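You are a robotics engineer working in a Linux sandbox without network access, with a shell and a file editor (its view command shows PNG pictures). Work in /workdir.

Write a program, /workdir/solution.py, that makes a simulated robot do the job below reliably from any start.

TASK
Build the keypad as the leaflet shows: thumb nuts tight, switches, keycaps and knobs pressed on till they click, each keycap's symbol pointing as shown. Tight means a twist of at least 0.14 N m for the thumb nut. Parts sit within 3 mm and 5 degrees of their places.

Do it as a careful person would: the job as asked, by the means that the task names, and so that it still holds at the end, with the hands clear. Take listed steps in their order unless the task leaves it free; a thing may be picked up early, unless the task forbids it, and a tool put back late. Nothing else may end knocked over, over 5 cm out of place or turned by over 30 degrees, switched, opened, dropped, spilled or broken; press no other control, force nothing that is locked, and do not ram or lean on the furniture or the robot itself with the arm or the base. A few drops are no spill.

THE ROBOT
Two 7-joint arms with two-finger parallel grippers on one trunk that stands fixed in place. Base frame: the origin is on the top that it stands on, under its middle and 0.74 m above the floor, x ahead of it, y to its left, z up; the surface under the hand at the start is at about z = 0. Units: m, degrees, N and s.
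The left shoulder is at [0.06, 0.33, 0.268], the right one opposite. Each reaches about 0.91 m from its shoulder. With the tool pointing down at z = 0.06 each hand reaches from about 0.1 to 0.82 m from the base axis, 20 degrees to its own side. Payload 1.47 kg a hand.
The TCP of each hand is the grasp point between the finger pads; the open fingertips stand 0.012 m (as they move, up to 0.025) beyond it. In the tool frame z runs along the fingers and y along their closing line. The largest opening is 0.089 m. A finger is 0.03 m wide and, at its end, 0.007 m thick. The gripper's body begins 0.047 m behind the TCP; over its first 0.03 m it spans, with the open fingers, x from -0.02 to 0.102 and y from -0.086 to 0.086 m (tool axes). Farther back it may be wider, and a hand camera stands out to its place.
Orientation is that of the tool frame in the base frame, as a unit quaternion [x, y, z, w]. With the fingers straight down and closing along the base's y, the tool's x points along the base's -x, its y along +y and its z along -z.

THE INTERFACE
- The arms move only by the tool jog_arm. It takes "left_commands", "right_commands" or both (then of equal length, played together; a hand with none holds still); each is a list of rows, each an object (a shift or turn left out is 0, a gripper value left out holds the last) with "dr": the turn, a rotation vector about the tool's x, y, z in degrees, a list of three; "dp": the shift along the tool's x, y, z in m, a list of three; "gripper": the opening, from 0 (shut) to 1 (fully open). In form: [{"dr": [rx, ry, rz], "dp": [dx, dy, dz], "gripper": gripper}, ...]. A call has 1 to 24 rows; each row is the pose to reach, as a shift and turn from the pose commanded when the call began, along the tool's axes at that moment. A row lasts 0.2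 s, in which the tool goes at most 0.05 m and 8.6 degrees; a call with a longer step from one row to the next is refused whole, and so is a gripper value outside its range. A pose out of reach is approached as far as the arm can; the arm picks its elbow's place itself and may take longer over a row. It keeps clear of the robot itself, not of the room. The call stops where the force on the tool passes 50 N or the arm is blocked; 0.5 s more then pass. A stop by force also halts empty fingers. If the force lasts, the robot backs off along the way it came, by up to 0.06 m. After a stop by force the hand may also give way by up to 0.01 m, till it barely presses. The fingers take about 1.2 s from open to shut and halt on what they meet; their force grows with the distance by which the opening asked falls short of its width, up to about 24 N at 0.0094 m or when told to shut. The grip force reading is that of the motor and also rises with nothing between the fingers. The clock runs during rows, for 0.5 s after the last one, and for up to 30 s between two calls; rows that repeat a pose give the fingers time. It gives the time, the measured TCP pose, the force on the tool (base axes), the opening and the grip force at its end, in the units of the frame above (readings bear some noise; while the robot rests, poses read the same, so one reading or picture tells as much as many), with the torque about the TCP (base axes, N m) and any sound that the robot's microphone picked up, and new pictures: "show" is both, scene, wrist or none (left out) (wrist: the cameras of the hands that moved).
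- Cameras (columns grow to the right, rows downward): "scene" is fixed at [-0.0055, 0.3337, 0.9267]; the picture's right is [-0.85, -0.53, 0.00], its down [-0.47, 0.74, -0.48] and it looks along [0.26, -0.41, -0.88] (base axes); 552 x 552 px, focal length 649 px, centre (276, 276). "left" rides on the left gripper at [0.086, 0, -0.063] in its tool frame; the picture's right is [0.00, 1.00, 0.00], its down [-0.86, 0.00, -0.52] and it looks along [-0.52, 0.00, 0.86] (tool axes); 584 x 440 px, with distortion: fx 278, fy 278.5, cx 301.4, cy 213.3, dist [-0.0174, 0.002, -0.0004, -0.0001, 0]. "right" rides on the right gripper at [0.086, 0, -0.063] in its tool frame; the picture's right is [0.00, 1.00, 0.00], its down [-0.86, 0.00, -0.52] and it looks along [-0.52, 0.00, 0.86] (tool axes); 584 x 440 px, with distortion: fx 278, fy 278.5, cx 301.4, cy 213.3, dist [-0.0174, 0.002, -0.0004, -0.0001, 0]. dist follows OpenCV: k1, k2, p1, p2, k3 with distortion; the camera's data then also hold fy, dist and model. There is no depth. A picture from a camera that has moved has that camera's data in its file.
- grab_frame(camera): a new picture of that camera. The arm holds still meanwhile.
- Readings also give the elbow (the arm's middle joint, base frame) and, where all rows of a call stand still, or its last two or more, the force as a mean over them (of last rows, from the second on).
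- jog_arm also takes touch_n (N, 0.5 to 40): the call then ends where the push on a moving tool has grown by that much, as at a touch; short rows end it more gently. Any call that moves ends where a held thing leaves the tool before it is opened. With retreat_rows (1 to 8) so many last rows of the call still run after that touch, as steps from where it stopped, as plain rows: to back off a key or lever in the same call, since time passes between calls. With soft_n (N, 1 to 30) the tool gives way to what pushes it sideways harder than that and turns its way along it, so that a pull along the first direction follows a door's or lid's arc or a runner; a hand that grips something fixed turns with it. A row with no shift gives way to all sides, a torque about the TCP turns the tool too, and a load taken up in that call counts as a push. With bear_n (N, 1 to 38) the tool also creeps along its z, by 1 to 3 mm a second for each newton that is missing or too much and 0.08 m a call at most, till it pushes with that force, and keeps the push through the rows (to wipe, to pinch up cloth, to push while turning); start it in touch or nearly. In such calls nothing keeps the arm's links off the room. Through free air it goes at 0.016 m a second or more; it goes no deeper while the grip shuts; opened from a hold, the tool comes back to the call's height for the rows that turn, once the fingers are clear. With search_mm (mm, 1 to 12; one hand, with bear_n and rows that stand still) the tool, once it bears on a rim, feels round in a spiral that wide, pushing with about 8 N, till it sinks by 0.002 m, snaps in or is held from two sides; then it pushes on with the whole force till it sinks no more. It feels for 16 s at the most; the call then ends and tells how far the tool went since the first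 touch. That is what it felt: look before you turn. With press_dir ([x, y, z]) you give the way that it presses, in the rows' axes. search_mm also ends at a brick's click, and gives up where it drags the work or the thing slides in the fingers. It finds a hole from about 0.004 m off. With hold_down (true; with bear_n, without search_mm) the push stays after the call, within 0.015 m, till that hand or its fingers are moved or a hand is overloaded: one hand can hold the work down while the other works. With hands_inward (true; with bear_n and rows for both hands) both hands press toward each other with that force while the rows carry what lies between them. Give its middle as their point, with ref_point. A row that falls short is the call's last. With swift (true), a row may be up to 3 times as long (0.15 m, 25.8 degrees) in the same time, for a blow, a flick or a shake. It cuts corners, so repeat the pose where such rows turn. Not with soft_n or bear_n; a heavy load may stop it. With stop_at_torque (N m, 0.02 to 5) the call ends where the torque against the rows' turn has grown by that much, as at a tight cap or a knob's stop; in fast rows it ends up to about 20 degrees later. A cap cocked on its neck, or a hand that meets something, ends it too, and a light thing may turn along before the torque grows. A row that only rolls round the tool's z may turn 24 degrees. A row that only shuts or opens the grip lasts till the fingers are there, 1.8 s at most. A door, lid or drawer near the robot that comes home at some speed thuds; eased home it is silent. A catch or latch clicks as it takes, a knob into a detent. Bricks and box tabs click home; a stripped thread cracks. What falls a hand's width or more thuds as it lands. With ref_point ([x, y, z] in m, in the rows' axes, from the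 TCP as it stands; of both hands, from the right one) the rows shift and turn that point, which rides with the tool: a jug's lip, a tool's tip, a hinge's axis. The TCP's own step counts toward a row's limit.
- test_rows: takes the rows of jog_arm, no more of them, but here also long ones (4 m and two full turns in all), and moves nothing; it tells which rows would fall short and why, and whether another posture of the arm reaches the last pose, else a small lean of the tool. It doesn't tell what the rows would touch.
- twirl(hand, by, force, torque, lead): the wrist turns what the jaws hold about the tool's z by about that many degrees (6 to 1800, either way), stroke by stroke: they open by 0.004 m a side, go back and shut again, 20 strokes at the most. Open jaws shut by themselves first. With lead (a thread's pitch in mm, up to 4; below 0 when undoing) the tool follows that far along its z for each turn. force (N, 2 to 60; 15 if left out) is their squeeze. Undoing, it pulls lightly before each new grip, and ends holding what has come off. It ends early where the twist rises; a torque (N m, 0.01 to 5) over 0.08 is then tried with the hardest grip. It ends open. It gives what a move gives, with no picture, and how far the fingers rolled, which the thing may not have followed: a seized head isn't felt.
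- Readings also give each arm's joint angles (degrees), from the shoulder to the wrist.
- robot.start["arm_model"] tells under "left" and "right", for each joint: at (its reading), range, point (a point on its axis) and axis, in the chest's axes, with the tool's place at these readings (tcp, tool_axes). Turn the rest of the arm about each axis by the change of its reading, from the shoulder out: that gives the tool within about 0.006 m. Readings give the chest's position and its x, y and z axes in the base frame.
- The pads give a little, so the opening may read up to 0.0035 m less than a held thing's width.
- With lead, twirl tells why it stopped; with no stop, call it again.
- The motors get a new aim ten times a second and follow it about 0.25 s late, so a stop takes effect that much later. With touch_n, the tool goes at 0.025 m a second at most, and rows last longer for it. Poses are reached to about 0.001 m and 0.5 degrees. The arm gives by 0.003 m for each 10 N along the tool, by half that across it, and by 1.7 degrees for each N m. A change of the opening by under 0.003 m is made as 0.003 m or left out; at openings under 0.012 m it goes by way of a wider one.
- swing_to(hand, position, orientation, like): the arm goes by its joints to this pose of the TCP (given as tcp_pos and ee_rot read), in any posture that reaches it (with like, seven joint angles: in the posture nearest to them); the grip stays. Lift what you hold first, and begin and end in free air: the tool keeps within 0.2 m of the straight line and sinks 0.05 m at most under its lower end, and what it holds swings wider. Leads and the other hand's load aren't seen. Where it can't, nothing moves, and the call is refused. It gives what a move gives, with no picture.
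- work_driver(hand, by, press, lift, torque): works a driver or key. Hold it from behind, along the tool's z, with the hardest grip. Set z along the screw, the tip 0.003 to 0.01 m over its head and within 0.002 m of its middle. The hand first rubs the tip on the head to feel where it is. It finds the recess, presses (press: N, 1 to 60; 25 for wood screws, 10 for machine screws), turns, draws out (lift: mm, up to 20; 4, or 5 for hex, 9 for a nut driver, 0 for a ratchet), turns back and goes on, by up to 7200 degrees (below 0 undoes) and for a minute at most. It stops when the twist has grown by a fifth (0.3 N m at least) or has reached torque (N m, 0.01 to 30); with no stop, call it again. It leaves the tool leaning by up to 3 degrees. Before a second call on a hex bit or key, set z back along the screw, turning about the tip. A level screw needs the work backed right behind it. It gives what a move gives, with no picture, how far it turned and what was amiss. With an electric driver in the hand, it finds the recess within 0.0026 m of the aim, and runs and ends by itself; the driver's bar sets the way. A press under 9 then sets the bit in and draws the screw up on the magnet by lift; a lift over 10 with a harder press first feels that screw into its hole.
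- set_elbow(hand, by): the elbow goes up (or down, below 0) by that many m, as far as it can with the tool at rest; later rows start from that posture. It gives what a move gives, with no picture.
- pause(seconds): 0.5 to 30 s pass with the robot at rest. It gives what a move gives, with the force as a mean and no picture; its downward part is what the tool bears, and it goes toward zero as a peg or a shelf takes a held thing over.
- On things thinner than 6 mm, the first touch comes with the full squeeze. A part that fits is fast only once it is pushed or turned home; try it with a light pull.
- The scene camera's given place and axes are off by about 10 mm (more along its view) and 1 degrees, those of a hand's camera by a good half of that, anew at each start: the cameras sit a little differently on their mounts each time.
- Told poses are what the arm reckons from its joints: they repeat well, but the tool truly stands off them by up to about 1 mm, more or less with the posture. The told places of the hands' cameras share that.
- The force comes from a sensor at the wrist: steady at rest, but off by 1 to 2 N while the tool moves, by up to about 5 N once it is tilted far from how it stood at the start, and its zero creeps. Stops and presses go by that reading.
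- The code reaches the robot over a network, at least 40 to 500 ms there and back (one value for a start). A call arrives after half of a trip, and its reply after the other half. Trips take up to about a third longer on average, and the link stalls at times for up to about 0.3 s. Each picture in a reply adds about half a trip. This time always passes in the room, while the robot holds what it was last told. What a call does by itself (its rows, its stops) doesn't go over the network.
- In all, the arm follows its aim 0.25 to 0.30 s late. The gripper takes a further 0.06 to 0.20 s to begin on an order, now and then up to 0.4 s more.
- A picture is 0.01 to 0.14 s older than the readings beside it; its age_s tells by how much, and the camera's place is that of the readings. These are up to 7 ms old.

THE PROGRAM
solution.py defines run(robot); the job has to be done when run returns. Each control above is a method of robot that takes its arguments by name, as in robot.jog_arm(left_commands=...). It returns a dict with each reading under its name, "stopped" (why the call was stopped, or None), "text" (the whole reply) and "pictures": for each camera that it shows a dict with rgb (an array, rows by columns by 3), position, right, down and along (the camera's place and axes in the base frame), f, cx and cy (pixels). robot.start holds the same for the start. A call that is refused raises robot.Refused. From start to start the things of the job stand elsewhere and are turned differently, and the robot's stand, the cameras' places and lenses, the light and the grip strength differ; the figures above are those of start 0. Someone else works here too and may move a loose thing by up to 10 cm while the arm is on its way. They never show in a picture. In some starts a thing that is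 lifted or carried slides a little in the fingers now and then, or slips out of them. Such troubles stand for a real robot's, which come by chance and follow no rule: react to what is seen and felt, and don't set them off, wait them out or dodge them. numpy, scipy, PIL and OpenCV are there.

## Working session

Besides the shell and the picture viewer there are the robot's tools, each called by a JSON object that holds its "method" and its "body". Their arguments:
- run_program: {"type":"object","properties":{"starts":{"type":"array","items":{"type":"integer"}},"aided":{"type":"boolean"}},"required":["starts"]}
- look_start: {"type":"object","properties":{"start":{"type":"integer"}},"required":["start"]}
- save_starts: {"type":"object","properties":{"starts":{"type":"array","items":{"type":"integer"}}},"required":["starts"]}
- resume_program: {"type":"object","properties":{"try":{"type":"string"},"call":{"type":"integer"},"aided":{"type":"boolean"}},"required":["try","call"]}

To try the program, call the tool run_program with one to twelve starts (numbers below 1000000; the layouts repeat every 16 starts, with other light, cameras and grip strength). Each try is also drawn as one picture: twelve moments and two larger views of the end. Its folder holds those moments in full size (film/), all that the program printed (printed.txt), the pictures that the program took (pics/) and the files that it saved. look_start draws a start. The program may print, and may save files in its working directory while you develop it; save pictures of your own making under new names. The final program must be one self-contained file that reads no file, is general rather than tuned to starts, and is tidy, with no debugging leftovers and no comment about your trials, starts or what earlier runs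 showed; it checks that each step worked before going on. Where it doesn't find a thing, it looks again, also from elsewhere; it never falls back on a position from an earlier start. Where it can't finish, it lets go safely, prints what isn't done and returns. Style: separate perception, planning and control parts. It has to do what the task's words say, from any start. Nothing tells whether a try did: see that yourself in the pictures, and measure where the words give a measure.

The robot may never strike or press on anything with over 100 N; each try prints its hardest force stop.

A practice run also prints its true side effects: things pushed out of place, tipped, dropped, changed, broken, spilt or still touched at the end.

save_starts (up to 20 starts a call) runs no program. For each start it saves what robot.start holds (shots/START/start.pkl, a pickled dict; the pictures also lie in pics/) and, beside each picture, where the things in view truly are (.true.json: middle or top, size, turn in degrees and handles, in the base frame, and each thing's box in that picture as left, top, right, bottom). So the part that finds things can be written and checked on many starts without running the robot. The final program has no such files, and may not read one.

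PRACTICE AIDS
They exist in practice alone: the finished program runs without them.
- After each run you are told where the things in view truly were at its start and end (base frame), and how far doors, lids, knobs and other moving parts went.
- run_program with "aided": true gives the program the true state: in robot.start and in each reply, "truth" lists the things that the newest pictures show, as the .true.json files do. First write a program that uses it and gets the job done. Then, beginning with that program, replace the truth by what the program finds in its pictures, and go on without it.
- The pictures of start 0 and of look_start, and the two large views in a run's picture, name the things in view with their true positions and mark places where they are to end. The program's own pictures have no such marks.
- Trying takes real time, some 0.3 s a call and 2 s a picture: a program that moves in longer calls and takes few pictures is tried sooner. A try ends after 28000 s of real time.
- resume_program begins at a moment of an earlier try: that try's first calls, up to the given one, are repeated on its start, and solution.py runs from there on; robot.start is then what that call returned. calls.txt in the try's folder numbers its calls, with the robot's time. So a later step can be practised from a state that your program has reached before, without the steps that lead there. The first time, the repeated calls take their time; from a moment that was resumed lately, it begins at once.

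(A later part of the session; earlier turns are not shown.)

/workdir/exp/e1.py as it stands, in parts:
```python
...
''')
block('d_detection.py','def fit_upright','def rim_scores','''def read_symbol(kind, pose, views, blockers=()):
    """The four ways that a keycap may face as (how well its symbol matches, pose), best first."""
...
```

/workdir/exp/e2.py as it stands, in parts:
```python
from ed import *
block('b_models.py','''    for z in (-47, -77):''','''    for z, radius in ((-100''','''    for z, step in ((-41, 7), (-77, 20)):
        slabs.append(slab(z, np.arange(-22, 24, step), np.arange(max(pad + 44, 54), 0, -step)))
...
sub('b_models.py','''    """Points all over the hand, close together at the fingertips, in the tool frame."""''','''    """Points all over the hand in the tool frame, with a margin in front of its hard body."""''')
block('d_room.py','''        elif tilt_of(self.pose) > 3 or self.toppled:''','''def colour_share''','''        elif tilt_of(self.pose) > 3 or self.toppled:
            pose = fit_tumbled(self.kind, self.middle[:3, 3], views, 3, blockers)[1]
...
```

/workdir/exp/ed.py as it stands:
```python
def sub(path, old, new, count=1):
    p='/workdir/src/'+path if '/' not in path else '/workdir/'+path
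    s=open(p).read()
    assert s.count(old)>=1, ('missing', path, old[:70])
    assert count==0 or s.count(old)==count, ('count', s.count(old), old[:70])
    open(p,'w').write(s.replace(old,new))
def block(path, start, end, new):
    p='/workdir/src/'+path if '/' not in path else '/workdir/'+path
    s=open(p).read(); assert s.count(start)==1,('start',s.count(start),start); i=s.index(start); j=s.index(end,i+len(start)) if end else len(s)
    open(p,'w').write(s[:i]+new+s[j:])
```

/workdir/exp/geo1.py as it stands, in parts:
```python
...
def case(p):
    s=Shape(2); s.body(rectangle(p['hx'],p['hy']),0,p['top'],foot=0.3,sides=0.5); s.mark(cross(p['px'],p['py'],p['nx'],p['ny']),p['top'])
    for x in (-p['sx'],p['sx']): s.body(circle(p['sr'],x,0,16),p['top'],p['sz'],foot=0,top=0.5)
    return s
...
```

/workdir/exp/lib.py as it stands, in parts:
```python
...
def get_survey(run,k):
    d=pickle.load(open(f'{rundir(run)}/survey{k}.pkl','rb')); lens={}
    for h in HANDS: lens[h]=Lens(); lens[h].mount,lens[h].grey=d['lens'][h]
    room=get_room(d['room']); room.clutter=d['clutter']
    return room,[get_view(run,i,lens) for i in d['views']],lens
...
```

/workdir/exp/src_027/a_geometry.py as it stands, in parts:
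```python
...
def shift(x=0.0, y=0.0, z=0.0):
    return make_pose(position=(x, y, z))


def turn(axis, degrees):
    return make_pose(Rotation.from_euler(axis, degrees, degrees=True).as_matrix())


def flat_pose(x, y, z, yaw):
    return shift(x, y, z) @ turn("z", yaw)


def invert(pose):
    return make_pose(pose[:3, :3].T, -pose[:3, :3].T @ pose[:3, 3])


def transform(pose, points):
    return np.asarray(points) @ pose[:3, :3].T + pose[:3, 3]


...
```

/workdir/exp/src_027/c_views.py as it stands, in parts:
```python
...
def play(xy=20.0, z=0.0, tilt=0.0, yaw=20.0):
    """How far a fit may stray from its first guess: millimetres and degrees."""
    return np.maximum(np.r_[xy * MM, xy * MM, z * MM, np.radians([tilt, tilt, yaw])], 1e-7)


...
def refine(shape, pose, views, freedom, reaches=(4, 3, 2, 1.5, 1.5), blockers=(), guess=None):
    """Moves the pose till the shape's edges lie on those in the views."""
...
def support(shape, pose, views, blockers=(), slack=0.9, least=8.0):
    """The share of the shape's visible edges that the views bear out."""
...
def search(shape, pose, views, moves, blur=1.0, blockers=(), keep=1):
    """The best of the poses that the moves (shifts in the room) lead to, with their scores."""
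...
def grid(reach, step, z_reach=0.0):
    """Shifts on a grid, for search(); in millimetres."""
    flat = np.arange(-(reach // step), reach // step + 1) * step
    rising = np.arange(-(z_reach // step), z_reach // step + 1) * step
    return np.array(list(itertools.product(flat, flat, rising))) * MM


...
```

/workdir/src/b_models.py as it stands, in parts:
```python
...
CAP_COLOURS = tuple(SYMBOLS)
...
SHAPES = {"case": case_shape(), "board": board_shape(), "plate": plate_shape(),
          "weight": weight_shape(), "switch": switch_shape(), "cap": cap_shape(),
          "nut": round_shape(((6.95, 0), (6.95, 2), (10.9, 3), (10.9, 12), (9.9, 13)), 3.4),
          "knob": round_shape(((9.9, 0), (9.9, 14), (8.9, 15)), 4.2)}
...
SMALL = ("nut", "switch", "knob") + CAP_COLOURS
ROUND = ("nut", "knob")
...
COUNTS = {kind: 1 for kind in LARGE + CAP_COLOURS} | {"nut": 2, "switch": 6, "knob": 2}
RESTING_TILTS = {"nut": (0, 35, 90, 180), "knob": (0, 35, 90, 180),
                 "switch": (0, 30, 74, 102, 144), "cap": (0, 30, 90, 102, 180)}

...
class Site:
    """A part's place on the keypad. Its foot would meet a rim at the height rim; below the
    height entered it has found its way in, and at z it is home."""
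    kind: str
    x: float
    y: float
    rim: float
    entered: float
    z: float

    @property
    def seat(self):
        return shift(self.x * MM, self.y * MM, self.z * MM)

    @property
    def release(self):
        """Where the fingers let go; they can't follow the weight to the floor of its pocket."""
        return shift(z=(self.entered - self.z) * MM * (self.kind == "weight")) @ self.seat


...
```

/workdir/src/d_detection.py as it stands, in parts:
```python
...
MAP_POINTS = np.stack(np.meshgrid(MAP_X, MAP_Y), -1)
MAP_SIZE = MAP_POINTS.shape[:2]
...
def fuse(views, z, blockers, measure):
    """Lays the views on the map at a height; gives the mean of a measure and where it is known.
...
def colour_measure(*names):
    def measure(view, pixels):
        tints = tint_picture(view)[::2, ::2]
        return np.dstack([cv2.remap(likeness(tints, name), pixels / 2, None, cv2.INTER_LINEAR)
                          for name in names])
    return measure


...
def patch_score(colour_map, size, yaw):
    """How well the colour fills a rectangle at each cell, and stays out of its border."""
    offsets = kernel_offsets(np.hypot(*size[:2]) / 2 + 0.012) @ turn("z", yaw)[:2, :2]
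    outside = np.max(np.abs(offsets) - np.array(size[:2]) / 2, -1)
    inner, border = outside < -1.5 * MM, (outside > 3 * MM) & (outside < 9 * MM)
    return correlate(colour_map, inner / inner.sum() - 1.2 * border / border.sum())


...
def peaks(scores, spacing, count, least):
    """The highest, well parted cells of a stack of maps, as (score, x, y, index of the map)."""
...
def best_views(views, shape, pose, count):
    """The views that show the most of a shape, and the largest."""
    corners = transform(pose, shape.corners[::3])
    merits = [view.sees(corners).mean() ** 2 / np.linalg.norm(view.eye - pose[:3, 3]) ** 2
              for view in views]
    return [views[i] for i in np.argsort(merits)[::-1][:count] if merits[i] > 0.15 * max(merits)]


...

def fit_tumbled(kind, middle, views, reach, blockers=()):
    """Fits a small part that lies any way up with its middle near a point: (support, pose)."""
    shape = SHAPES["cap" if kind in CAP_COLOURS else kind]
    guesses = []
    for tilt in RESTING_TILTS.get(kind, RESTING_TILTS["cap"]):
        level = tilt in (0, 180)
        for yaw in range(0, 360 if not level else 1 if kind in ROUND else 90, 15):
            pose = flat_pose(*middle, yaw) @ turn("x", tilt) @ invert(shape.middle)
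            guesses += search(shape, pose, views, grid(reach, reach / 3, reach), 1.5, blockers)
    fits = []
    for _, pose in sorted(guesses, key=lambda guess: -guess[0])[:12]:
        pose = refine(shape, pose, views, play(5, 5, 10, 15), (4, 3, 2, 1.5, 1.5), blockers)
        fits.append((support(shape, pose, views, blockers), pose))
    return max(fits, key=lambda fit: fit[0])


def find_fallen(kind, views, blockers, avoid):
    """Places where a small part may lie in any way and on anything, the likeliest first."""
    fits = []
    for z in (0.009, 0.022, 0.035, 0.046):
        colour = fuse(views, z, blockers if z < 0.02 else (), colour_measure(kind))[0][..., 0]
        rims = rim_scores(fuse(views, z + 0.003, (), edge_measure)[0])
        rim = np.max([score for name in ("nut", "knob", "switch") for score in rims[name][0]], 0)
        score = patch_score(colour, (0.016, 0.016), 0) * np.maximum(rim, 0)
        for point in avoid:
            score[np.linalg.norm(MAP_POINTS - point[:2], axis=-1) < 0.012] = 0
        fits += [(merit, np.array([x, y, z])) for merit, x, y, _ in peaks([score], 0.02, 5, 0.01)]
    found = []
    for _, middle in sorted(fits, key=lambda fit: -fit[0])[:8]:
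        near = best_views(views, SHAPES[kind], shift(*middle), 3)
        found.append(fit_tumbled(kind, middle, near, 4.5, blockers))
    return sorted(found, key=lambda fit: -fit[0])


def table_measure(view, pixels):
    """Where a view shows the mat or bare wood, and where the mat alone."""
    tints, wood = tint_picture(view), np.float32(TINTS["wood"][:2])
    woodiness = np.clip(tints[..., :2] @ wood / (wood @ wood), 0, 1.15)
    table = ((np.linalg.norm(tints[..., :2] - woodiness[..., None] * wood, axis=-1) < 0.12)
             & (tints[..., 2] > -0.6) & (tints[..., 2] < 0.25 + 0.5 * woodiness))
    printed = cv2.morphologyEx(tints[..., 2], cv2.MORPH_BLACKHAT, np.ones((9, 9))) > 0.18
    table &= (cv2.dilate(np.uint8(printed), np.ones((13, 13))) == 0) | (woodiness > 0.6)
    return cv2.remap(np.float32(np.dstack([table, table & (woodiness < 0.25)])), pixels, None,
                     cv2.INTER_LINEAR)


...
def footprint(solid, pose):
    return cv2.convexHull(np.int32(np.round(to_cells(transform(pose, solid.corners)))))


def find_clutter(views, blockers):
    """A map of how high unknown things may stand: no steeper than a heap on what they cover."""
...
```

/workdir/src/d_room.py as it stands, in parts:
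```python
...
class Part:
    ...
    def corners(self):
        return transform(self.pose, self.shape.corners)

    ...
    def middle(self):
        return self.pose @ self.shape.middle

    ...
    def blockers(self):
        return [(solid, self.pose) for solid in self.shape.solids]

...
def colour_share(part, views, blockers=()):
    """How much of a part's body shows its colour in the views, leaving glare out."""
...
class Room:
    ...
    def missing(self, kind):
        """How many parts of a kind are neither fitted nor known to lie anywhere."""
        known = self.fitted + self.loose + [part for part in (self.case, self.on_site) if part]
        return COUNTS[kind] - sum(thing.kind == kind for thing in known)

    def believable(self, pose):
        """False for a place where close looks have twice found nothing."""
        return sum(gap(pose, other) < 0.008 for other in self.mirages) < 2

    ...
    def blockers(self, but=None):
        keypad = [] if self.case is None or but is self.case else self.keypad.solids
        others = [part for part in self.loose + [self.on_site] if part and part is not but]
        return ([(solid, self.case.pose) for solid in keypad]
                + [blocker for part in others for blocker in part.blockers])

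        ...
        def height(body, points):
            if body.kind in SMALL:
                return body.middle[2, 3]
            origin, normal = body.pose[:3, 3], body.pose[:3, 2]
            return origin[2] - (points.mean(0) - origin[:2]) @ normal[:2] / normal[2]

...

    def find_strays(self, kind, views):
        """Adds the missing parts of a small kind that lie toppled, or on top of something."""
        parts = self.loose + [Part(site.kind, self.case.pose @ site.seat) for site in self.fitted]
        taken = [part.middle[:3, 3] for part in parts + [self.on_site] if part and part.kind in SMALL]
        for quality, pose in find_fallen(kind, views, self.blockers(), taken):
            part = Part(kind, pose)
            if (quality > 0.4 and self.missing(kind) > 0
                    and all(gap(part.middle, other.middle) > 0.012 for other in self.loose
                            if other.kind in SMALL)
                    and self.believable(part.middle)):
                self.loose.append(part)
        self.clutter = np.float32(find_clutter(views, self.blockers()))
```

View /workdir/v/a.png

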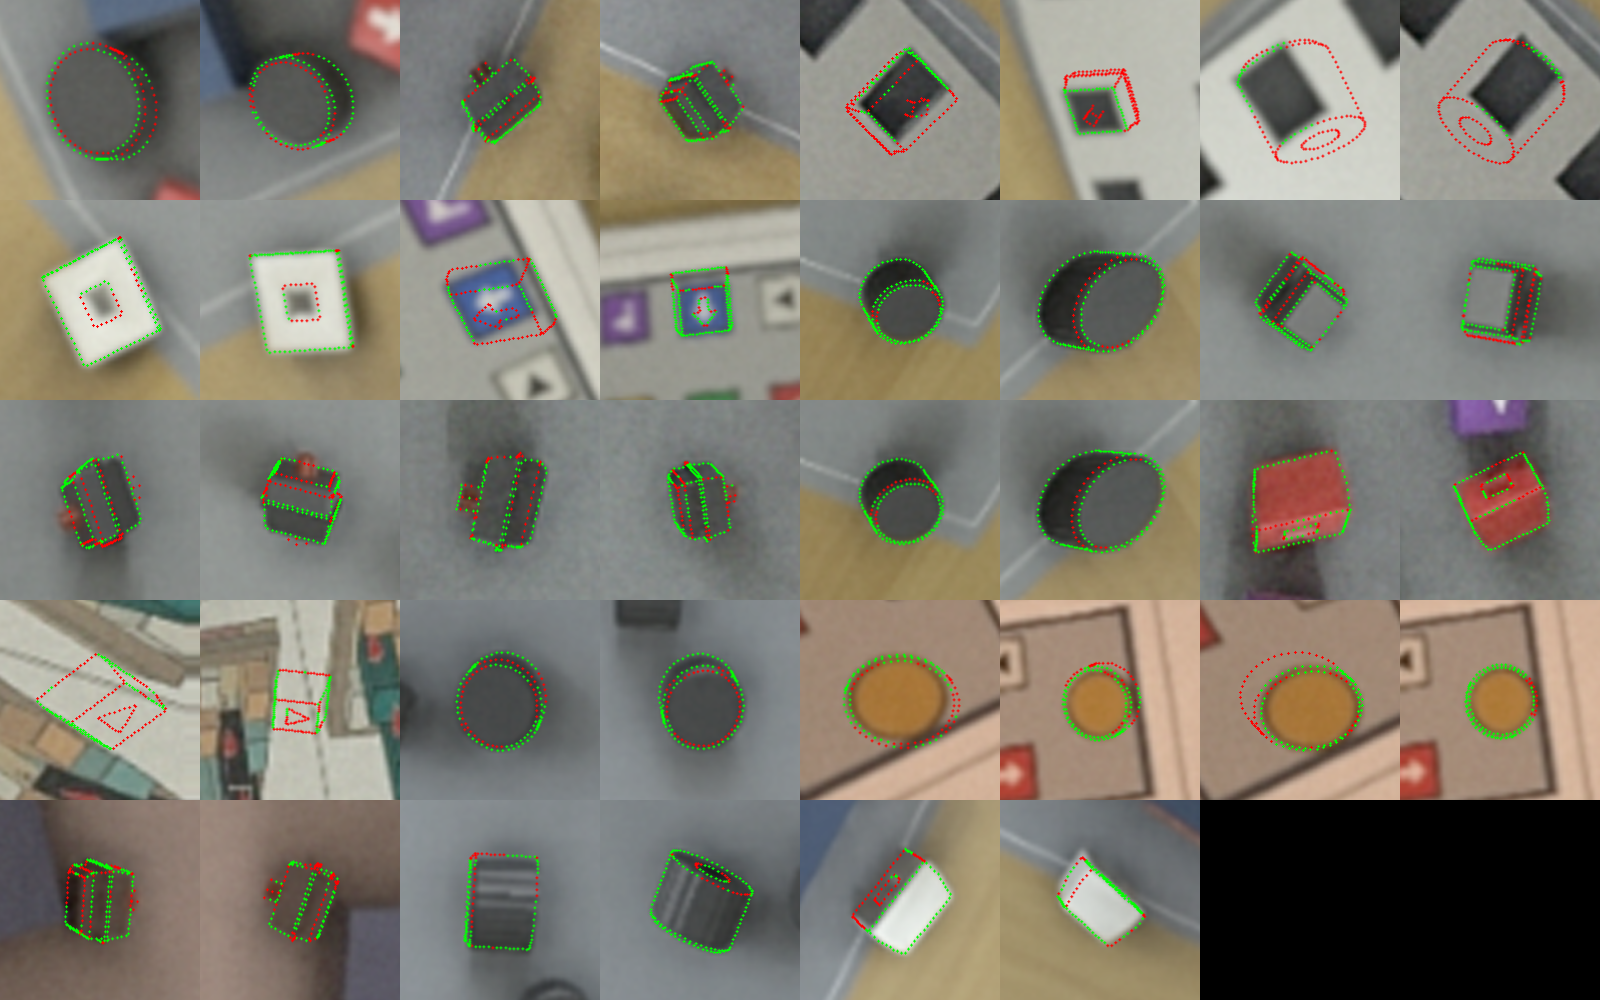

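```bash
cd /workdir/exp && cat > e3.py <<'E'
from ed import *
block('d_detection.py','def fit_tumbled','def table_measure','''def fit_tumbled(kind, middle, views, reach, blockers=()):
    """Fits a small part that lies any way up with its middle near a point: (support, pose).

    Under a low point lies the table, so that each way of resting has its own height.
    """
    shape = SHAPES["cap" if kind in CAP_COLOURS else kind]
    on_table, guesses = middle[2] < 0.015, []
    for tilt in RESTING_TILTS.get(kind, RESTING_TILTS["cap"]):
        level, rest = tilt in (0, 180), turn("x", tilt) @ invert(shape.middle)
        z = -transform(rest, shape.corners)[:, 2].min() if on_table else middle[2]
        moves = grid(reach, reach / 4, 0) if on_table else grid(reach, reach / 3, reach)
        ways = [way for yaw in range(0, 360 if not level else 1 if kind in ROUND else 90, 15)
                for way in search(shape, flat_pose(*middle[:2], z, yaw) @ rest, views, moves, 1.5,
                                  blockers)]
        guesses += sorted(ways, key=lambda way: -way[0])[:4]
    fits = []
    for _, guess in guesses:
        for freedom in (play(5, 0.1, 0.5, 15), play(5, 3, 10, 15)):
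            pose = refine(shape, guess, views, freedom, (4, 3, 2, 1.5, 1.5), blockers)
            fits.append((support(shape, pose, views, blockers) - 0.2 * freedom[3], pose))
    return max(fits, key=lambda fit: fit[0])


def find_fallen(kind, views, blockers, levels):
    """Fits (support, pose) of a small part in any way of lying, at the likeliest places.

    The levels pair heights with masks of where to search there.
    """
    places = []
    for z, mask in levels:
        colour = fuse(views, z, blockers if z < 0.015 else (), colour_measure(kind))[0][..., 0]
        score = patch_score(colour, (0.015, 0.015), 0) * mask
        places += [np.array([x, y, z]) for _, x, y, _ in peaks([score], 0.015, 4, 0.08)]
    return [fit_tumbled(kind, place, best_views(views, SHAPES[kind], shift(*place), 4), 6, blockers)
            for place in places]


''')
sub('d_room.py','''    kind: str
    pose: np.ndarray
''','''    """A doubtful part may have fallen, and needs a look from several sides."""
    kind: str
    pose: np.ndarray
    doubtful: bool = False
''')
block('d_room.py','    def find_strays','','''    def find_strays(self, kind, views):
        """Adds the missing parts of a small kind that lie toppled, or on top of the keypad."""
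        parts = self.loose + [Part(site.kind, self.case.pose @ site.seat) for site in self.fitted]
        free = np.ones(MAP_SIZE, bool)
        for part in parts + [self.on_site]:
            if part and part.kind in SMALL:
                free &= np.linalg.norm(MAP_POINTS - part.middle[:2, 3], axis=-1) > 0.011
        keypad = cv2.fillConvexPoly(np.zeros(MAP_SIZE, np.uint8),
                                    footprint(self.case.shape, self.case.pose), 1) > 0
        levels = [(0.008, free & ~keypad & (self.clutter < 0.05)), (0.035, free & keypad),
                  (0.048, keypad)]
        strays = []
        for quality, pose in find_fallen(kind, views, self.blockers(), levels):
            part = Part(kind, pose, doubtful=True)
            strays.append((quality * colour_share(part, best_views(views, part.shape, pose, 4)), part))
        for quality, part in sorted(strays, key=lambda stray: -stray[0]):
            if (quality > 0.3 and self.missing(kind) > 0 and self.believable(part.middle) and all(
                    np.linalg.norm((part.middle - other.middle)[:3, 3]) > 0.011
                    for other in parts + self.loose if other.kind in SMALL)):
                self.loose.append(part)
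        self.clutter = np.float32(find_clutter(views, self.blockers()))
        return strays
''')
sub('b_models.py','''RESTING_TILTS = {"nut": (0, 35, 90, 180), "knob": (0, 35, 90, 180),
                 "switch": (0, 30, 74, 102, 144), "cap": (0, 30, 90, 102, 180)}''','''RESTING_TILTS = {"nut": (0, 35, 90, 180), "knob": (0, 35, 90, 180),
                 "switch": (0, 35, 74, 102, 144), "cap": (0, 35, 90, 101, 180)}''')
E
python3 e3.py; cat > t67.py <<'E'
from lib import *
ims=[]
for run in sys.argv[1:]:
    room,V,lens=get_survey(run,2); T={}
    for v in V:
        for t in v.d['truth']: T[tuple(t['centre'])]=t
    def tr(p):
        t=min(T.values(),key=lambda t:np.linalg.norm(t['centre']-p.middle[:3,3])); d=(t['centre']-p.middle[:3,3])*1e3
        return '%s %s tilt %s'%(t['name'],d.round(),t['tilt']) if np.linalg.norm(d)<15 else '?'
    print(run)
    for kind in SMALL:
        if room.missing(kind):
            t=time.time(); n=room.missing(kind); S=room.find_strays(kind,V); print(' ',kind,n,'%.0fs'%(time.time()-t),len(S))
            for j,(q,p) in enumerate(sorted(S,key=lambda s:-s[0])[:n+1]):
                pose=p.pose; print('     %.2f'%q,p in room.loose,(p.middle[:3,3]*1e3).round(),'tilt %.0f'%np.degrees(np.arccos(pose[2,2])),'low %.1f'%(p.corners[:,2].min()*1e3),tr(p))
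E
python3 t67.py 028_start4 > /tmp/a.txt & python3 t67.py 028_start7 028_start8; wait; cat /tmp/a.txt
```

```text
028_start7
  switch 3 26s 4
     0.61 True [323. 171.   7.] tilt 102 low -0.0 key switch [-2. -3.  1.] tilt 74
     0.56 True [ 249. -158.    7.] tilt 102 low 0.0 key switch [-0. -0. -0.] tilt 102
     0.53 True [314. 213.   7.] tilt 144 low -0.0 key switch [ 0. -1. -0.] tilt 144
     0.32 False [265. 190.   7.] tilt 144 low -0.0 key switch [-3.  7.  1.] tilt 0
  knob 1 14s 4
     0.29 False [262. 190.   7.] tilt 172 low -1.5 key switch [-0.  7.  1.] tilt 0
     0.29 False [314. 206.  10.] tilt 90 low -0.0 key switch [-0.  6. -3.] tilt 144
  red 1 7s 1
     0.68 True [ 287. -162.    9.] tilt 100 low 0.5 red keycap [-0. -0. -0.] tilt 101
  white 1 25s 4
     0.54 True [185.  22.   8.] tilt 101 low -0.1 white keycap [-0. -0.  1.] tilt 101
     0.41 False [114. 318.   9.] tilt 15 low 0.9 ?
028_start8
  nut 2 14s 4
     0.50 True [ 308. -271.    9.] tilt 88 low -2.1 thumb nut [0. 1. 2.] tilt 90
     0.30 True [ 508. -325.   11.] tilt 89 low 0.1 thumb nut [-2.  2. -0.] tilt 90
     0.26 False [233. 491.   9.] tilt 78 low -2.3 ?
  switch 1 88s 11
     0.50 True [ 284. -118.    7.] tilt 102 low 0.0 key switch [-1.  0. -0.] tilt 102
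     0.31 False [339. 128.   7.] tilt 102 low 0.0 ?
  knob 1 37s 11
     0.40 True [340. 127.  10.] tilt 90 low 0.0 ?
     0.28 False [415. 131.  10.] tilt 90 low -0.1 ?
  white 1 24s 4
     0.40 True [106. 297.   9.] tilt 35 low -0.0 ?
     0.40 False [205.  56.  10.] tilt 94 low 0.6 white keycap [ 0. -0. -1.] tilt 101
028_start4
  switch 2 88s 11
     0.45 True [340.  29.   7.] tilt 102 low -0.0 key switch [ 1.  0. -0.] tilt 102
     0.44 True [209.  62.   8.] tilt 103 low 0.7 key switch [-1. -0. -1.] tilt 102
     0.35 False [402. -48.   8.] tilt 153 low 0.7 ?
  knob 1 37s 11
     0.48 True [402. -51.  10.] tilt 90 low 0.0 ?
     0.29 False [430. 108.   8.] tilt 81 low -2.9 ?
  white 1 25s 4
     0.61 True [ 266. -231.    5.] tilt 174 low -1.5 white keycap [0. 0. 1.] tilt 180
     0.41 False [116. 317.   9.] tilt 35 low -0.0 ?
  blue 1 7s 1
     0.49 True [ 367. -154.    9.] tilt 101 low 0.0 ?
```

```bash
cd /workdir && wc -l src/*.py && cat src/g_job.py
```

```text
  192 src/a_geometry.py
  230 src/b_models.py
  259 src/c_views.py
  328 src/d_detection.py
  241 src/d_room.py
  315 src/e_planning.py
  171 src/f_control.py
  445 src/g_job.py
 2181 total


# ==========================================================================
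# The job
# ==========================================================================

# Poses of the left hand as x, y, z and heading; those of the right hand mirror them.
SURVEY = ((0.30, 0.33, 0.22, 100), (0.36, 0.25, 0.22, 30), (0.36, 0.03, 0.22, 0),
          (0.24, 0.14, 0.22, 100), (0.22, 0.22, 0.24, 180), (0.13, 0.11, 0.24, 190),
          (0.33, 0.06, 0.22, 200), (0.33, 0.08, 0.22, 265))
PARKING = (0.3, 0.5, 0.3, 120)
# Offsets at which a part is tried in its site: mm along the tool's x and y, degrees about its z.
FEELING = [(x, y, 0) for x, y in ((0, 0), (0.8, 0), (-0.8, 0), (0, 0.8), (0, -0.8), (1.6, 0),
                                  (-1.6, 0), (0.8, 0.8), (-0.8, -0.8), (0.8, -0.8), (-0.8, 0.8))]
WIDE_FEELING = [(0, 0, 0), (0, 0.6, -0.4), (0, -0.6, 0.4), (1, 0, 0), (-1, 0, 0), (0, 0.6, 0.4),
                (0, -0.6, -0.4), (0, 1.2, -0.8), (0, -1.2, 0.8)]
ATTEMPTS = 10
PRESS_FORCES = (22, 28, 34)
NUT_TORQUE = 0.2


def mirrored(hand, x, y, z, yaw):
    side = 1 if hand == "left" else -1
    return tool_pose((x, side * y, z), side * yaw)


class Job:
    def __init__(self, robot):
        self.arms = {hand: Arm(robot, hand) for hand in HANDS}
        self.room = Room()
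        self.views, self.surveys, self.stale = [], 0, True
        self.busy_hand = None

    # ---- Getting about and taking stock

    def straighten(self, arm):
        """Takes an empty hand high into the open air, and sets its arm's posture right."""
        place = open_air(arm.hand, arm.aim, 0.22)
        if not arm.follow(arm.route(arm.aim, place, Obstacles(self.room)) or []) or arm.aim[2, 3] < 0.2:
            arm.rise(max(0.22 - arm.aim[2, 3], 0))
        arm.swing(place)

    def park(self, arm):
        place = mirrored(arm.hand, *PARKING)
        if gap(arm.aim, place) > 0.01:
            obstacles = Obstacles(self.room)
            if not arm.route(arm.aim, place, obstacles):
                self.straighten(arm)
            arm.fly([place], obstacles)

    def use(self, hand):
        """The arm of that hand, in a good posture and with the other one out of its way."""
        arm, self.busy_hand = self.arms[hand], hand
        self.park(self.arms[HANDS[hand == "left"]])
        if arm.twisted:
            self.straighten(arm)
        return arm

    def survey(self, site=None):
        """Looks the table over with both hands, each time from slightly other places."""
        turns, rise = (0, 12, -12)[self.surveys % 3], (0, 0.02)[self.surveys // 3 % 2]
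        obstacles, views = Obstacles(self.room), {hand: [] for hand in HANDS}
        for hand in sorted(HANDS, key=lambda hand: hand != self.busy_hand):
            arm = self.use(hand)
            for x, y, z, yaw in SURVEY:
                way = arm.route(arm.aim, mirrored(hand, x, y, z + rise, yaw + turns), obstacles)
                if way and arm.follow(way):
                    if arm.opening < FULL_OPENING - 0.002:
                        arm.grip(FULL_OPENING)
                    views[hand].append(arm.look())
        self.views = views["left"] + views["right"]
        if not self.surveys:
            calibrate(views)
        self.room.read(self.views, site)
        if PLATE_SITE in self.room.fitted:
            for kind in filter(self.room.missing, SMALL):
                self.room.find_strays(kind, self.views)
        self.surveys, self.stale = self.surveys + 1, False

    def persist(self, step, site=None):
        """Runs a step till it works; after each setback, frees the hands and takes stock."""
        for _ in range(ATTEMPTS):
            try:
                if self.stale:
                    self.free_hands()
                    self.survey(site)
                step(site)
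                return True
            except Setback as setback:
                print(f"Trying again, as {setback}.")
                self.stale = True
        return False

    def free_hands(self):
        for arm in self.arms.values():
            if arm.aim[2, 3] < 0.09:
                arm.rise(0.04)
            if arm.load:
                self.set_down(arm)

    # ---- Taking parts and setting them down

    def choose(self, parts, site):
        """The best of the parts and the best grasp for it that an arm can really reach."""
        options = [(grasp, part) for part in parts for grasp in grasps(
            part, site, self.room, Obstacles(self.room, part), self.busy_hand)[:40]]
        obstacles = Obstacles(self.room)
        for grasp, part in sorted(options, key=lambda option: option[0].cost)[:40]:
            arm, above = self.use(grasp.hand), shift(z=HOVER) @ grasp.tool
            way = routes(arm.hand, arm.aim, above, arm.outline, obstacles)[0] + [grasp.tool, above]
            if grasp.purpose == "fit":
                goal = self.goal(site, grasp.spin, invert(grasp.tool) @ part.pose, site.z)
                way += routes(arm.hand, above, shift(z=HOVER) @ goal, arm.outline, obstacles)[0] + [goal]
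            if arm.reaches(way):
                return part, grasp
        raise Setback(f"no grasp for the {parts[0].kind} is in reach")

    def take(self, part, grasp):
        """Picks a part up; tells False, with the hand still empty, if it lies another way round."""
        arm, room, views = self.arms[grasp.hand], self.room, []
        obstacles, blockers, tool = Obstacles(room), room.blockers_near(part), grasp.tool
        arm.fly(lookouts(grasp, part, obstacles), obstacles)
        arm.grip(grasp.opening)
        for height in (0.02, None):
            before = part.middle
            views.append(arm.look())
            if not part.look_closer(views, blockers):
                room.mirages.append(before)
                raise Setback(f"the {part.kind} isn't where it was")
            if np.linalg.norm(rotation_vector(invert(before) @ part.middle)) > 25 and not part.toppled:
                return False
            tool = carried_along(tool, before, part.middle)
            if height:
                arm.move(shift(z=arm.aim[2, 3] - tool[2, 3]) @ tool)
                arm.move(shift(z=height) @ tool)
        room.failed_grasps.append(tool)
        if arm.creep([shift(z=0.017) @ tool, tool], 4):
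            if arm.pose[2, 3] - tool[2, 3] > 3 * MM:
                raise Setback(f"something is in the way of the fingers at the {part.kind}")
            arm.rise(0.7 * MM)
        arm.grip(0)
        if not 0.6 * grasp.width < arm.opening < grasp.width + 3 * MM:
            arm.release(0.012)
            raise Setback(f"the fingers didn't close on the {part.kind}")
        room.failed_grasps.pop()
        held = invert(tool) @ part.pose
        held[:3, 3] += (invert(arm.pose) @ tool)[:3, 3] * (1, 0, 1)
        quality, seen = see_in_hand(part, held, arm.look(), resting=True)
        if quality < 0.3 and grasp.purpose == "fit":
            arm.release(0.012)
            raise Setback(f"the {part.kind} doesn't sit right in the fingers")
        arm.load = Load(part, round(arm.opening, 3), seen if part.kind in WIDE else held, seen)
        room.take_away(part)
        arm.rise()
        return True

    def set_down(self, arm, flip=False):
        load, room = arm.load, self.room
        places = resting_places(load, arm.hand, arm.aim, room, flip)
        obstacles = Obstacles(room, load.part)
        while places:
            above = arm.fly([shift(z=0.03) @ place for place in places[:8]], obstacles)
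            goal = shift(z=-0.03) @ above
            arm.move(shift(z=0.02) @ goal)
            arm.creep([shift(z=-4 * MM) @ goal], 2)
            if arm.pose[2, 3] - goal[2, 3] < 6 * MM:
                break
            arm.rise(0.03)
            places = [place for place in places if gap(place, goal) > 0.04]
        pose = arm.pose @ load.held
        if flip or not load.part.toppled:
            middle = pose @ load.part.shape.middle
            pose = flat_pose(*middle[:2, 3], 0, heading(arm.pose) if flip else yaw_of(pose))
        load.part.pose = pose
        arm.release(0.012)
        arm.rise()
        if load.part is not room.case:
            room.loose.append(load.part)

    def move_aside(self, part):
        for cover in self.room.lying_on(part):
            self.move_aside(cover)
        part, grasp = self.choose([part], None)
        if self.take(part, grasp):
            self.set_down(self.arms[grasp.hand], grasp.purpose == "flip")

    def fetch(self, site):
        """Gets a part for a site into a hand, in a grip that can fit it: (arm, spin)."""
        room = self.room
        for _ in range(6):
            parts = [part for part in room.loose if part.kind == site.kind]
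            if not parts:
                raised = [part for part in room.loose if part.kind in ("board", "plate")
                          and part.corners[:, 2].max() > part.shape.size[2] + 4 * MM]
                if raised and self.surveys > 1:
                    self.move_aside(max(raised, key=lambda part: part.middle[2, 3]))
                raise Setback(f"no {site.kind} is in sight")
            free = [part for part in parts if not room.lying_on(part)]
            if not free:
                self.move_aside(room.lying_on(parts[0])[0])
                continue
            part, grasp = self.choose(free, site)
            if self.take(part, grasp):
                if grasp.purpose == "fit":
                    return self.arms[grasp.hand], grasp.spin
                self.set_down(self.arms[grasp.hand], grasp.purpose == "flip")
        raise Setback(f"the {site.kind} can't be held in a way to fit it")

    # ---- Working at the keypad

    def goal(self, site, spin, held, z):
        """The tool pose that holds a part over its site, with its foot at a height in mm."""
        return (self.room.case.pose @ shift(site.x * MM, site.y * MM, z * MM) @ turn("z", spin)
                @ invert(held))

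    def height(self, arm):
        """How many millimetres the foot of an arm's load is above that of the case."""
        return ((arm.pose @ arm.load.held)[2, 3] - self.room.case.pose[2, 3]) / MM

    def sight(self, arm):
        """Checks how the load sits in the fingers; gives the view, for what lies behind it."""
        load, view = arm.load, arm.look()
        quality, seen = see_in_hand(load.part, load.seen, view, resting=False)
        slide = invert(load.seen) @ seen
        distance, angle = np.linalg.norm(slide[:3, 3]), np.linalg.norm(rotation_vector(slide))
        if quality < 0.3:
            raise Setback(f"the {load.part.kind} has shifted in the fingers")
        if load.part.kind in WIDE or distance > 0.7 * MM or angle > 2.5:
            load.held, load.seen = load.held @ slide, seen
        view.hide_behind(load.part.shape, arm.pose @ load.held)
        return view

    def hover(self, arm, site, spin):
        """Brings the load over its site, with a fresh look at both on the way.

        A wide load hides the keypad, so the camera looks past it from either side.
        """
        def goal(z, aside=0.0):
            return shift(*aside * self.room.case.pose[:3, 1]) @ self.goal(site, spin, arm.load.held, z)

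        obstacles = Obstacles(self.room)
        if site.kind in WIDE:
            sides = sorted((goal(site.rim + 15, aside) for aside in (0.045, -0.045)),
                           key=lambda side: gap(side, arm.aim))
            safe = [side for side in sides if obstacles.risk(transform(side, arm.outline)) < 3]
            first = arm.fly(safe + [goal(site.rim + 15)], obstacles)
            views = [self.sight(arm)]
            if len(safe) == 2 and first is safe[0] and arm.reaches(straight_path(first, safe[1])):
                arm.move(safe[1])
                views.append(self.sight(arm))
            arm.move(goal(site.rim + 15))
        else:
            arm.fly([goal(52)], obstacles)
            arm.move(goal(site.rim + 8))
            views = [self.sight(arm)]
        if not self.room.track_keypad(views):
            raise Setback("the keypad isn't where it was")

    def lower(self, arm, site, spin):
        """Lets the load down till it bears in its site; on a rim, it feels round for the way in."""
        self.hover(arm, site, spin)
        for x, y, yaw in WIDE_FEELING if site.kind in WIDE else FEELING:
            def goal(z):
                return self.goal(site, spin, arm.load.held, z) @ flat_pose(x * MM, y * MM, 0, yaw)

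            arm.creep([goal(site.rim + 2.5), goal(site.z - 2)], 2 if site is WEIGHT_SITE else 3)
            if self.height(arm) > site.rim + 2.5:
                raise Setback(f"something lies in the way of the {site.kind}")
            if self.height(arm) > site.entered and site is not WEIGHT_SITE:
                arm.creep([goal(site.z - 2)], 7)
            if self.height(arm) <= site.entered:
                return
            arm.rise((site.rim + 3 - self.height(arm)) * MM)
        raise Setback(f"the {site.kind} doesn't find its way in")

    def over(self, site, z):
        """Takes an empty hand over a site, with its fingertips at z (mm); gives its arm."""
        def cost(option):
            hand, tool = option
            return (fitting_cost(hand, tool, 0.022, self.room, obstacles)
                    + (hand != self.busy_hand)
                    + abs(wrist_angle(hand, tool) - wrist_angle(hand, self.arms[hand].aim)) / 300)

        obstacles = Obstacles(self.room)
        options = [(hand, self.room.case.pose @ tool_pose(
            (site.x * MM, site.y * MM, z * MM + tip_reach(0.02)), yaw))
            for hand in HANDS for yaw in range(0, 360, 90)]
        for hand, tool in sorted(options, key=cost):
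            arm = self.use(hand)
            way = arm.route(arm.aim, tool, obstacles)
            if way and arm.follow(way):
                return arm
        raise Setback(f"the place of the {site.kind} is out of reach")

    def check(self, arm, site):
        """Looks at a site from where the hand is: the part there, with its offset from the seat."""
        view, room = arm.look(), self.room
        cover = [] if site in room.fitted else Part(site.kind, room.case.pose @ site.seat).blockers
        if site.kind in SMALL and not room.track_keypad([view], blockers=cover):
            raise Setback("the keypad isn't where it was")
        part = room.inspect(site, [view])
        if part is None:
            raise Setback(f"the {site.kind} isn't in its place")
        if site not in room.fitted:
            room.on_site = part
        return invert(room.case.pose @ site.seat) @ part.pose

    def feel_top(self, arm, lowest):
        """Shuts the empty fingers and lets them down; gives the height (mm) at which they touch."""
        def tips():
            return (arm.pose[2, 3] - tip_reach(0) - self.room.case.pose[2, 3]) / MM

        arm.grip(0)
        arm.creep([shift(z=(lowest - tips()) * MM) @ arm.aim], 3)
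        return tips()

    def lies_flat(self, arm, site):
        """Whether a large part is home; the weight looks too much like its pocket, and is felt."""
        if site is not WEIGHT_SITE:
            offset = self.check(arm, site)
            return np.linalg.norm(offset[:3, 3]) < 2.5 * MM and tilt_of(offset) < 2
        arm = self.over(site, 38)
        top = self.feel_top(arm, CASE_TOP - 5)
        arm.rise()
        return abs(top - CASE_TOP) < 2.4

    def clear_keypad(self):
        if self.room.case is None:
            raise Setback("the case isn't in sight")
        for part in self.room.lying_on(self.room.case):
            self.move_aside(part)

    # ---- The steps of the leaflet

    def place_case(self, _):
        self.clear_keypad()
        if not workable(self.room.case.pose, self.room):
            self.move_aside(self.room.case)
            self.survey()

    def lay_in(self, site):
        room = self.room
        if room.on_site is None:
            self.clear_keypad()
            arm, spin = self.fetch(site)
            self.lower(arm, site, spin)
            arm.release(0.012)
            arm.rise()
        else:
            arm = self.over(site, 80)
        if not self.lies_flat(arm, site):
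            self.survey(site)
            if room.on_site:
                part, room.on_site = room.on_site, None
                room.loose.append(part)
                self.move_aside(part)
            raise Setback(f"the {site.kind} didn't lie flat in its place")
        room.take_in(site)

    def screw(self, site, tighten):
        """Turns a nut down till it is just short of its seat, or till it is tight."""
        tight = False
        for _ in range(8):
            arm = self.over(site, 55)
            arm.grip(0.032)
            rest = self.check(arm, site)[2, 3] / MM
            if tight and rest < 1.5 or not tighten and rest < 1:
                return
            tips = (site.z + rest + SMALL_HOLDS["nut"][0]) * MM + tip_reach(0.022)
            tool = self.room.case.pose @ tool_pose(
                (site.x * MM, site.y * MM, tips), heading(invert(self.room.case.pose) @ arm.pose))
            arm.move(shift(z=0.016) @ tool)
            if arm.creep([shift(z=0.013) @ tool, tool], 4):
                raise Setback("something is in the way of the fingers at the nut")
            turns = (rest + (1.5 if tighten else -0.5)) / NUT_PITCH
            tight = arm.twirl(min(360 * turns, 1000), NUT_TORQUE)
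            arm.rise(0.025)
        raise Setback("a nut doesn't run down")

    def start_nut(self, site):
        if self.room.on_site is None:
            self.clear_keypad()
            arm, spin = self.fetch(site)
            self.lower(arm, site, spin)
            arm.twirl(900, NUT_TORQUE)
            arm.rise(0.025)
        self.screw(site, tighten=False)
        self.room.take_in(site)

    def tighten_nuts(self, _):
        for site in (NUT_SITES[1], NUT_SITES[0], NUT_SITES[1]):
            self.screw(site, tighten=True)

    def click_on(self, site):
        room = self.room
        if room.on_site is None:
            self.clear_keypad()
            arm, spin = self.fetch(site)
            self.lower(arm, site, spin)
            clicked = arm.reports("snap") or any(map(arm.press, PRESS_FORCES))
            arm.release(0.007)
        else:
            arm = self.over(site, 60)
            self.feel_top(arm, site.z)
            clicked = any(map(arm.press, PRESS_FORCES))
            arm.rise(0.01)
            arm.grip(0.03)
        arm.rise(0.03)
        offset = self.check(arm, site)
        if not clicked and offset[2, 3] > 0.6 * MM:
            raise Setback(f"the {site.kind} didn't click")
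        room.take_in(site)

    def steps(self):
        yield "the case", self.place_case, None
        for site in (WEIGHT_SITE, BOARD_SITE, PLATE_SITE):
            yield f"the {site.kind}", self.lay_in, site
        yield "a look at what the large parts hid", self.survey, None
        for site in NUT_SITES:
            yield "a thumb nut", self.start_nut, site
        yield "tightening the thumb nuts", self.tighten_nuts, None
        for site in CLICK_SITES:
            yield f"a {site.kind}" + " keycap" * (site.kind in CAP_COLOURS), self.click_on, site

    def build(self):
        """Goes through the steps; gives the names of those that aren't done."""
        steps = list(self.steps())
        while steps and self.persist(*steps[0][1:]):
            steps.pop(0)
        return [name for name, _, _ in steps]

    def withdraw(self):
        self.free_hands()
        for arm in self.arms.values():
            self.park(arm)


def run(robot):
    job = Job(robot)
    undone = job.build()
    try:
        job.withdraw()
    except Setback as setback:
        print(f"The hands aren't clear, as {setback}.")
    print("Not done: " + ", ".join(undone) if undone else "The keypad is built.")
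```

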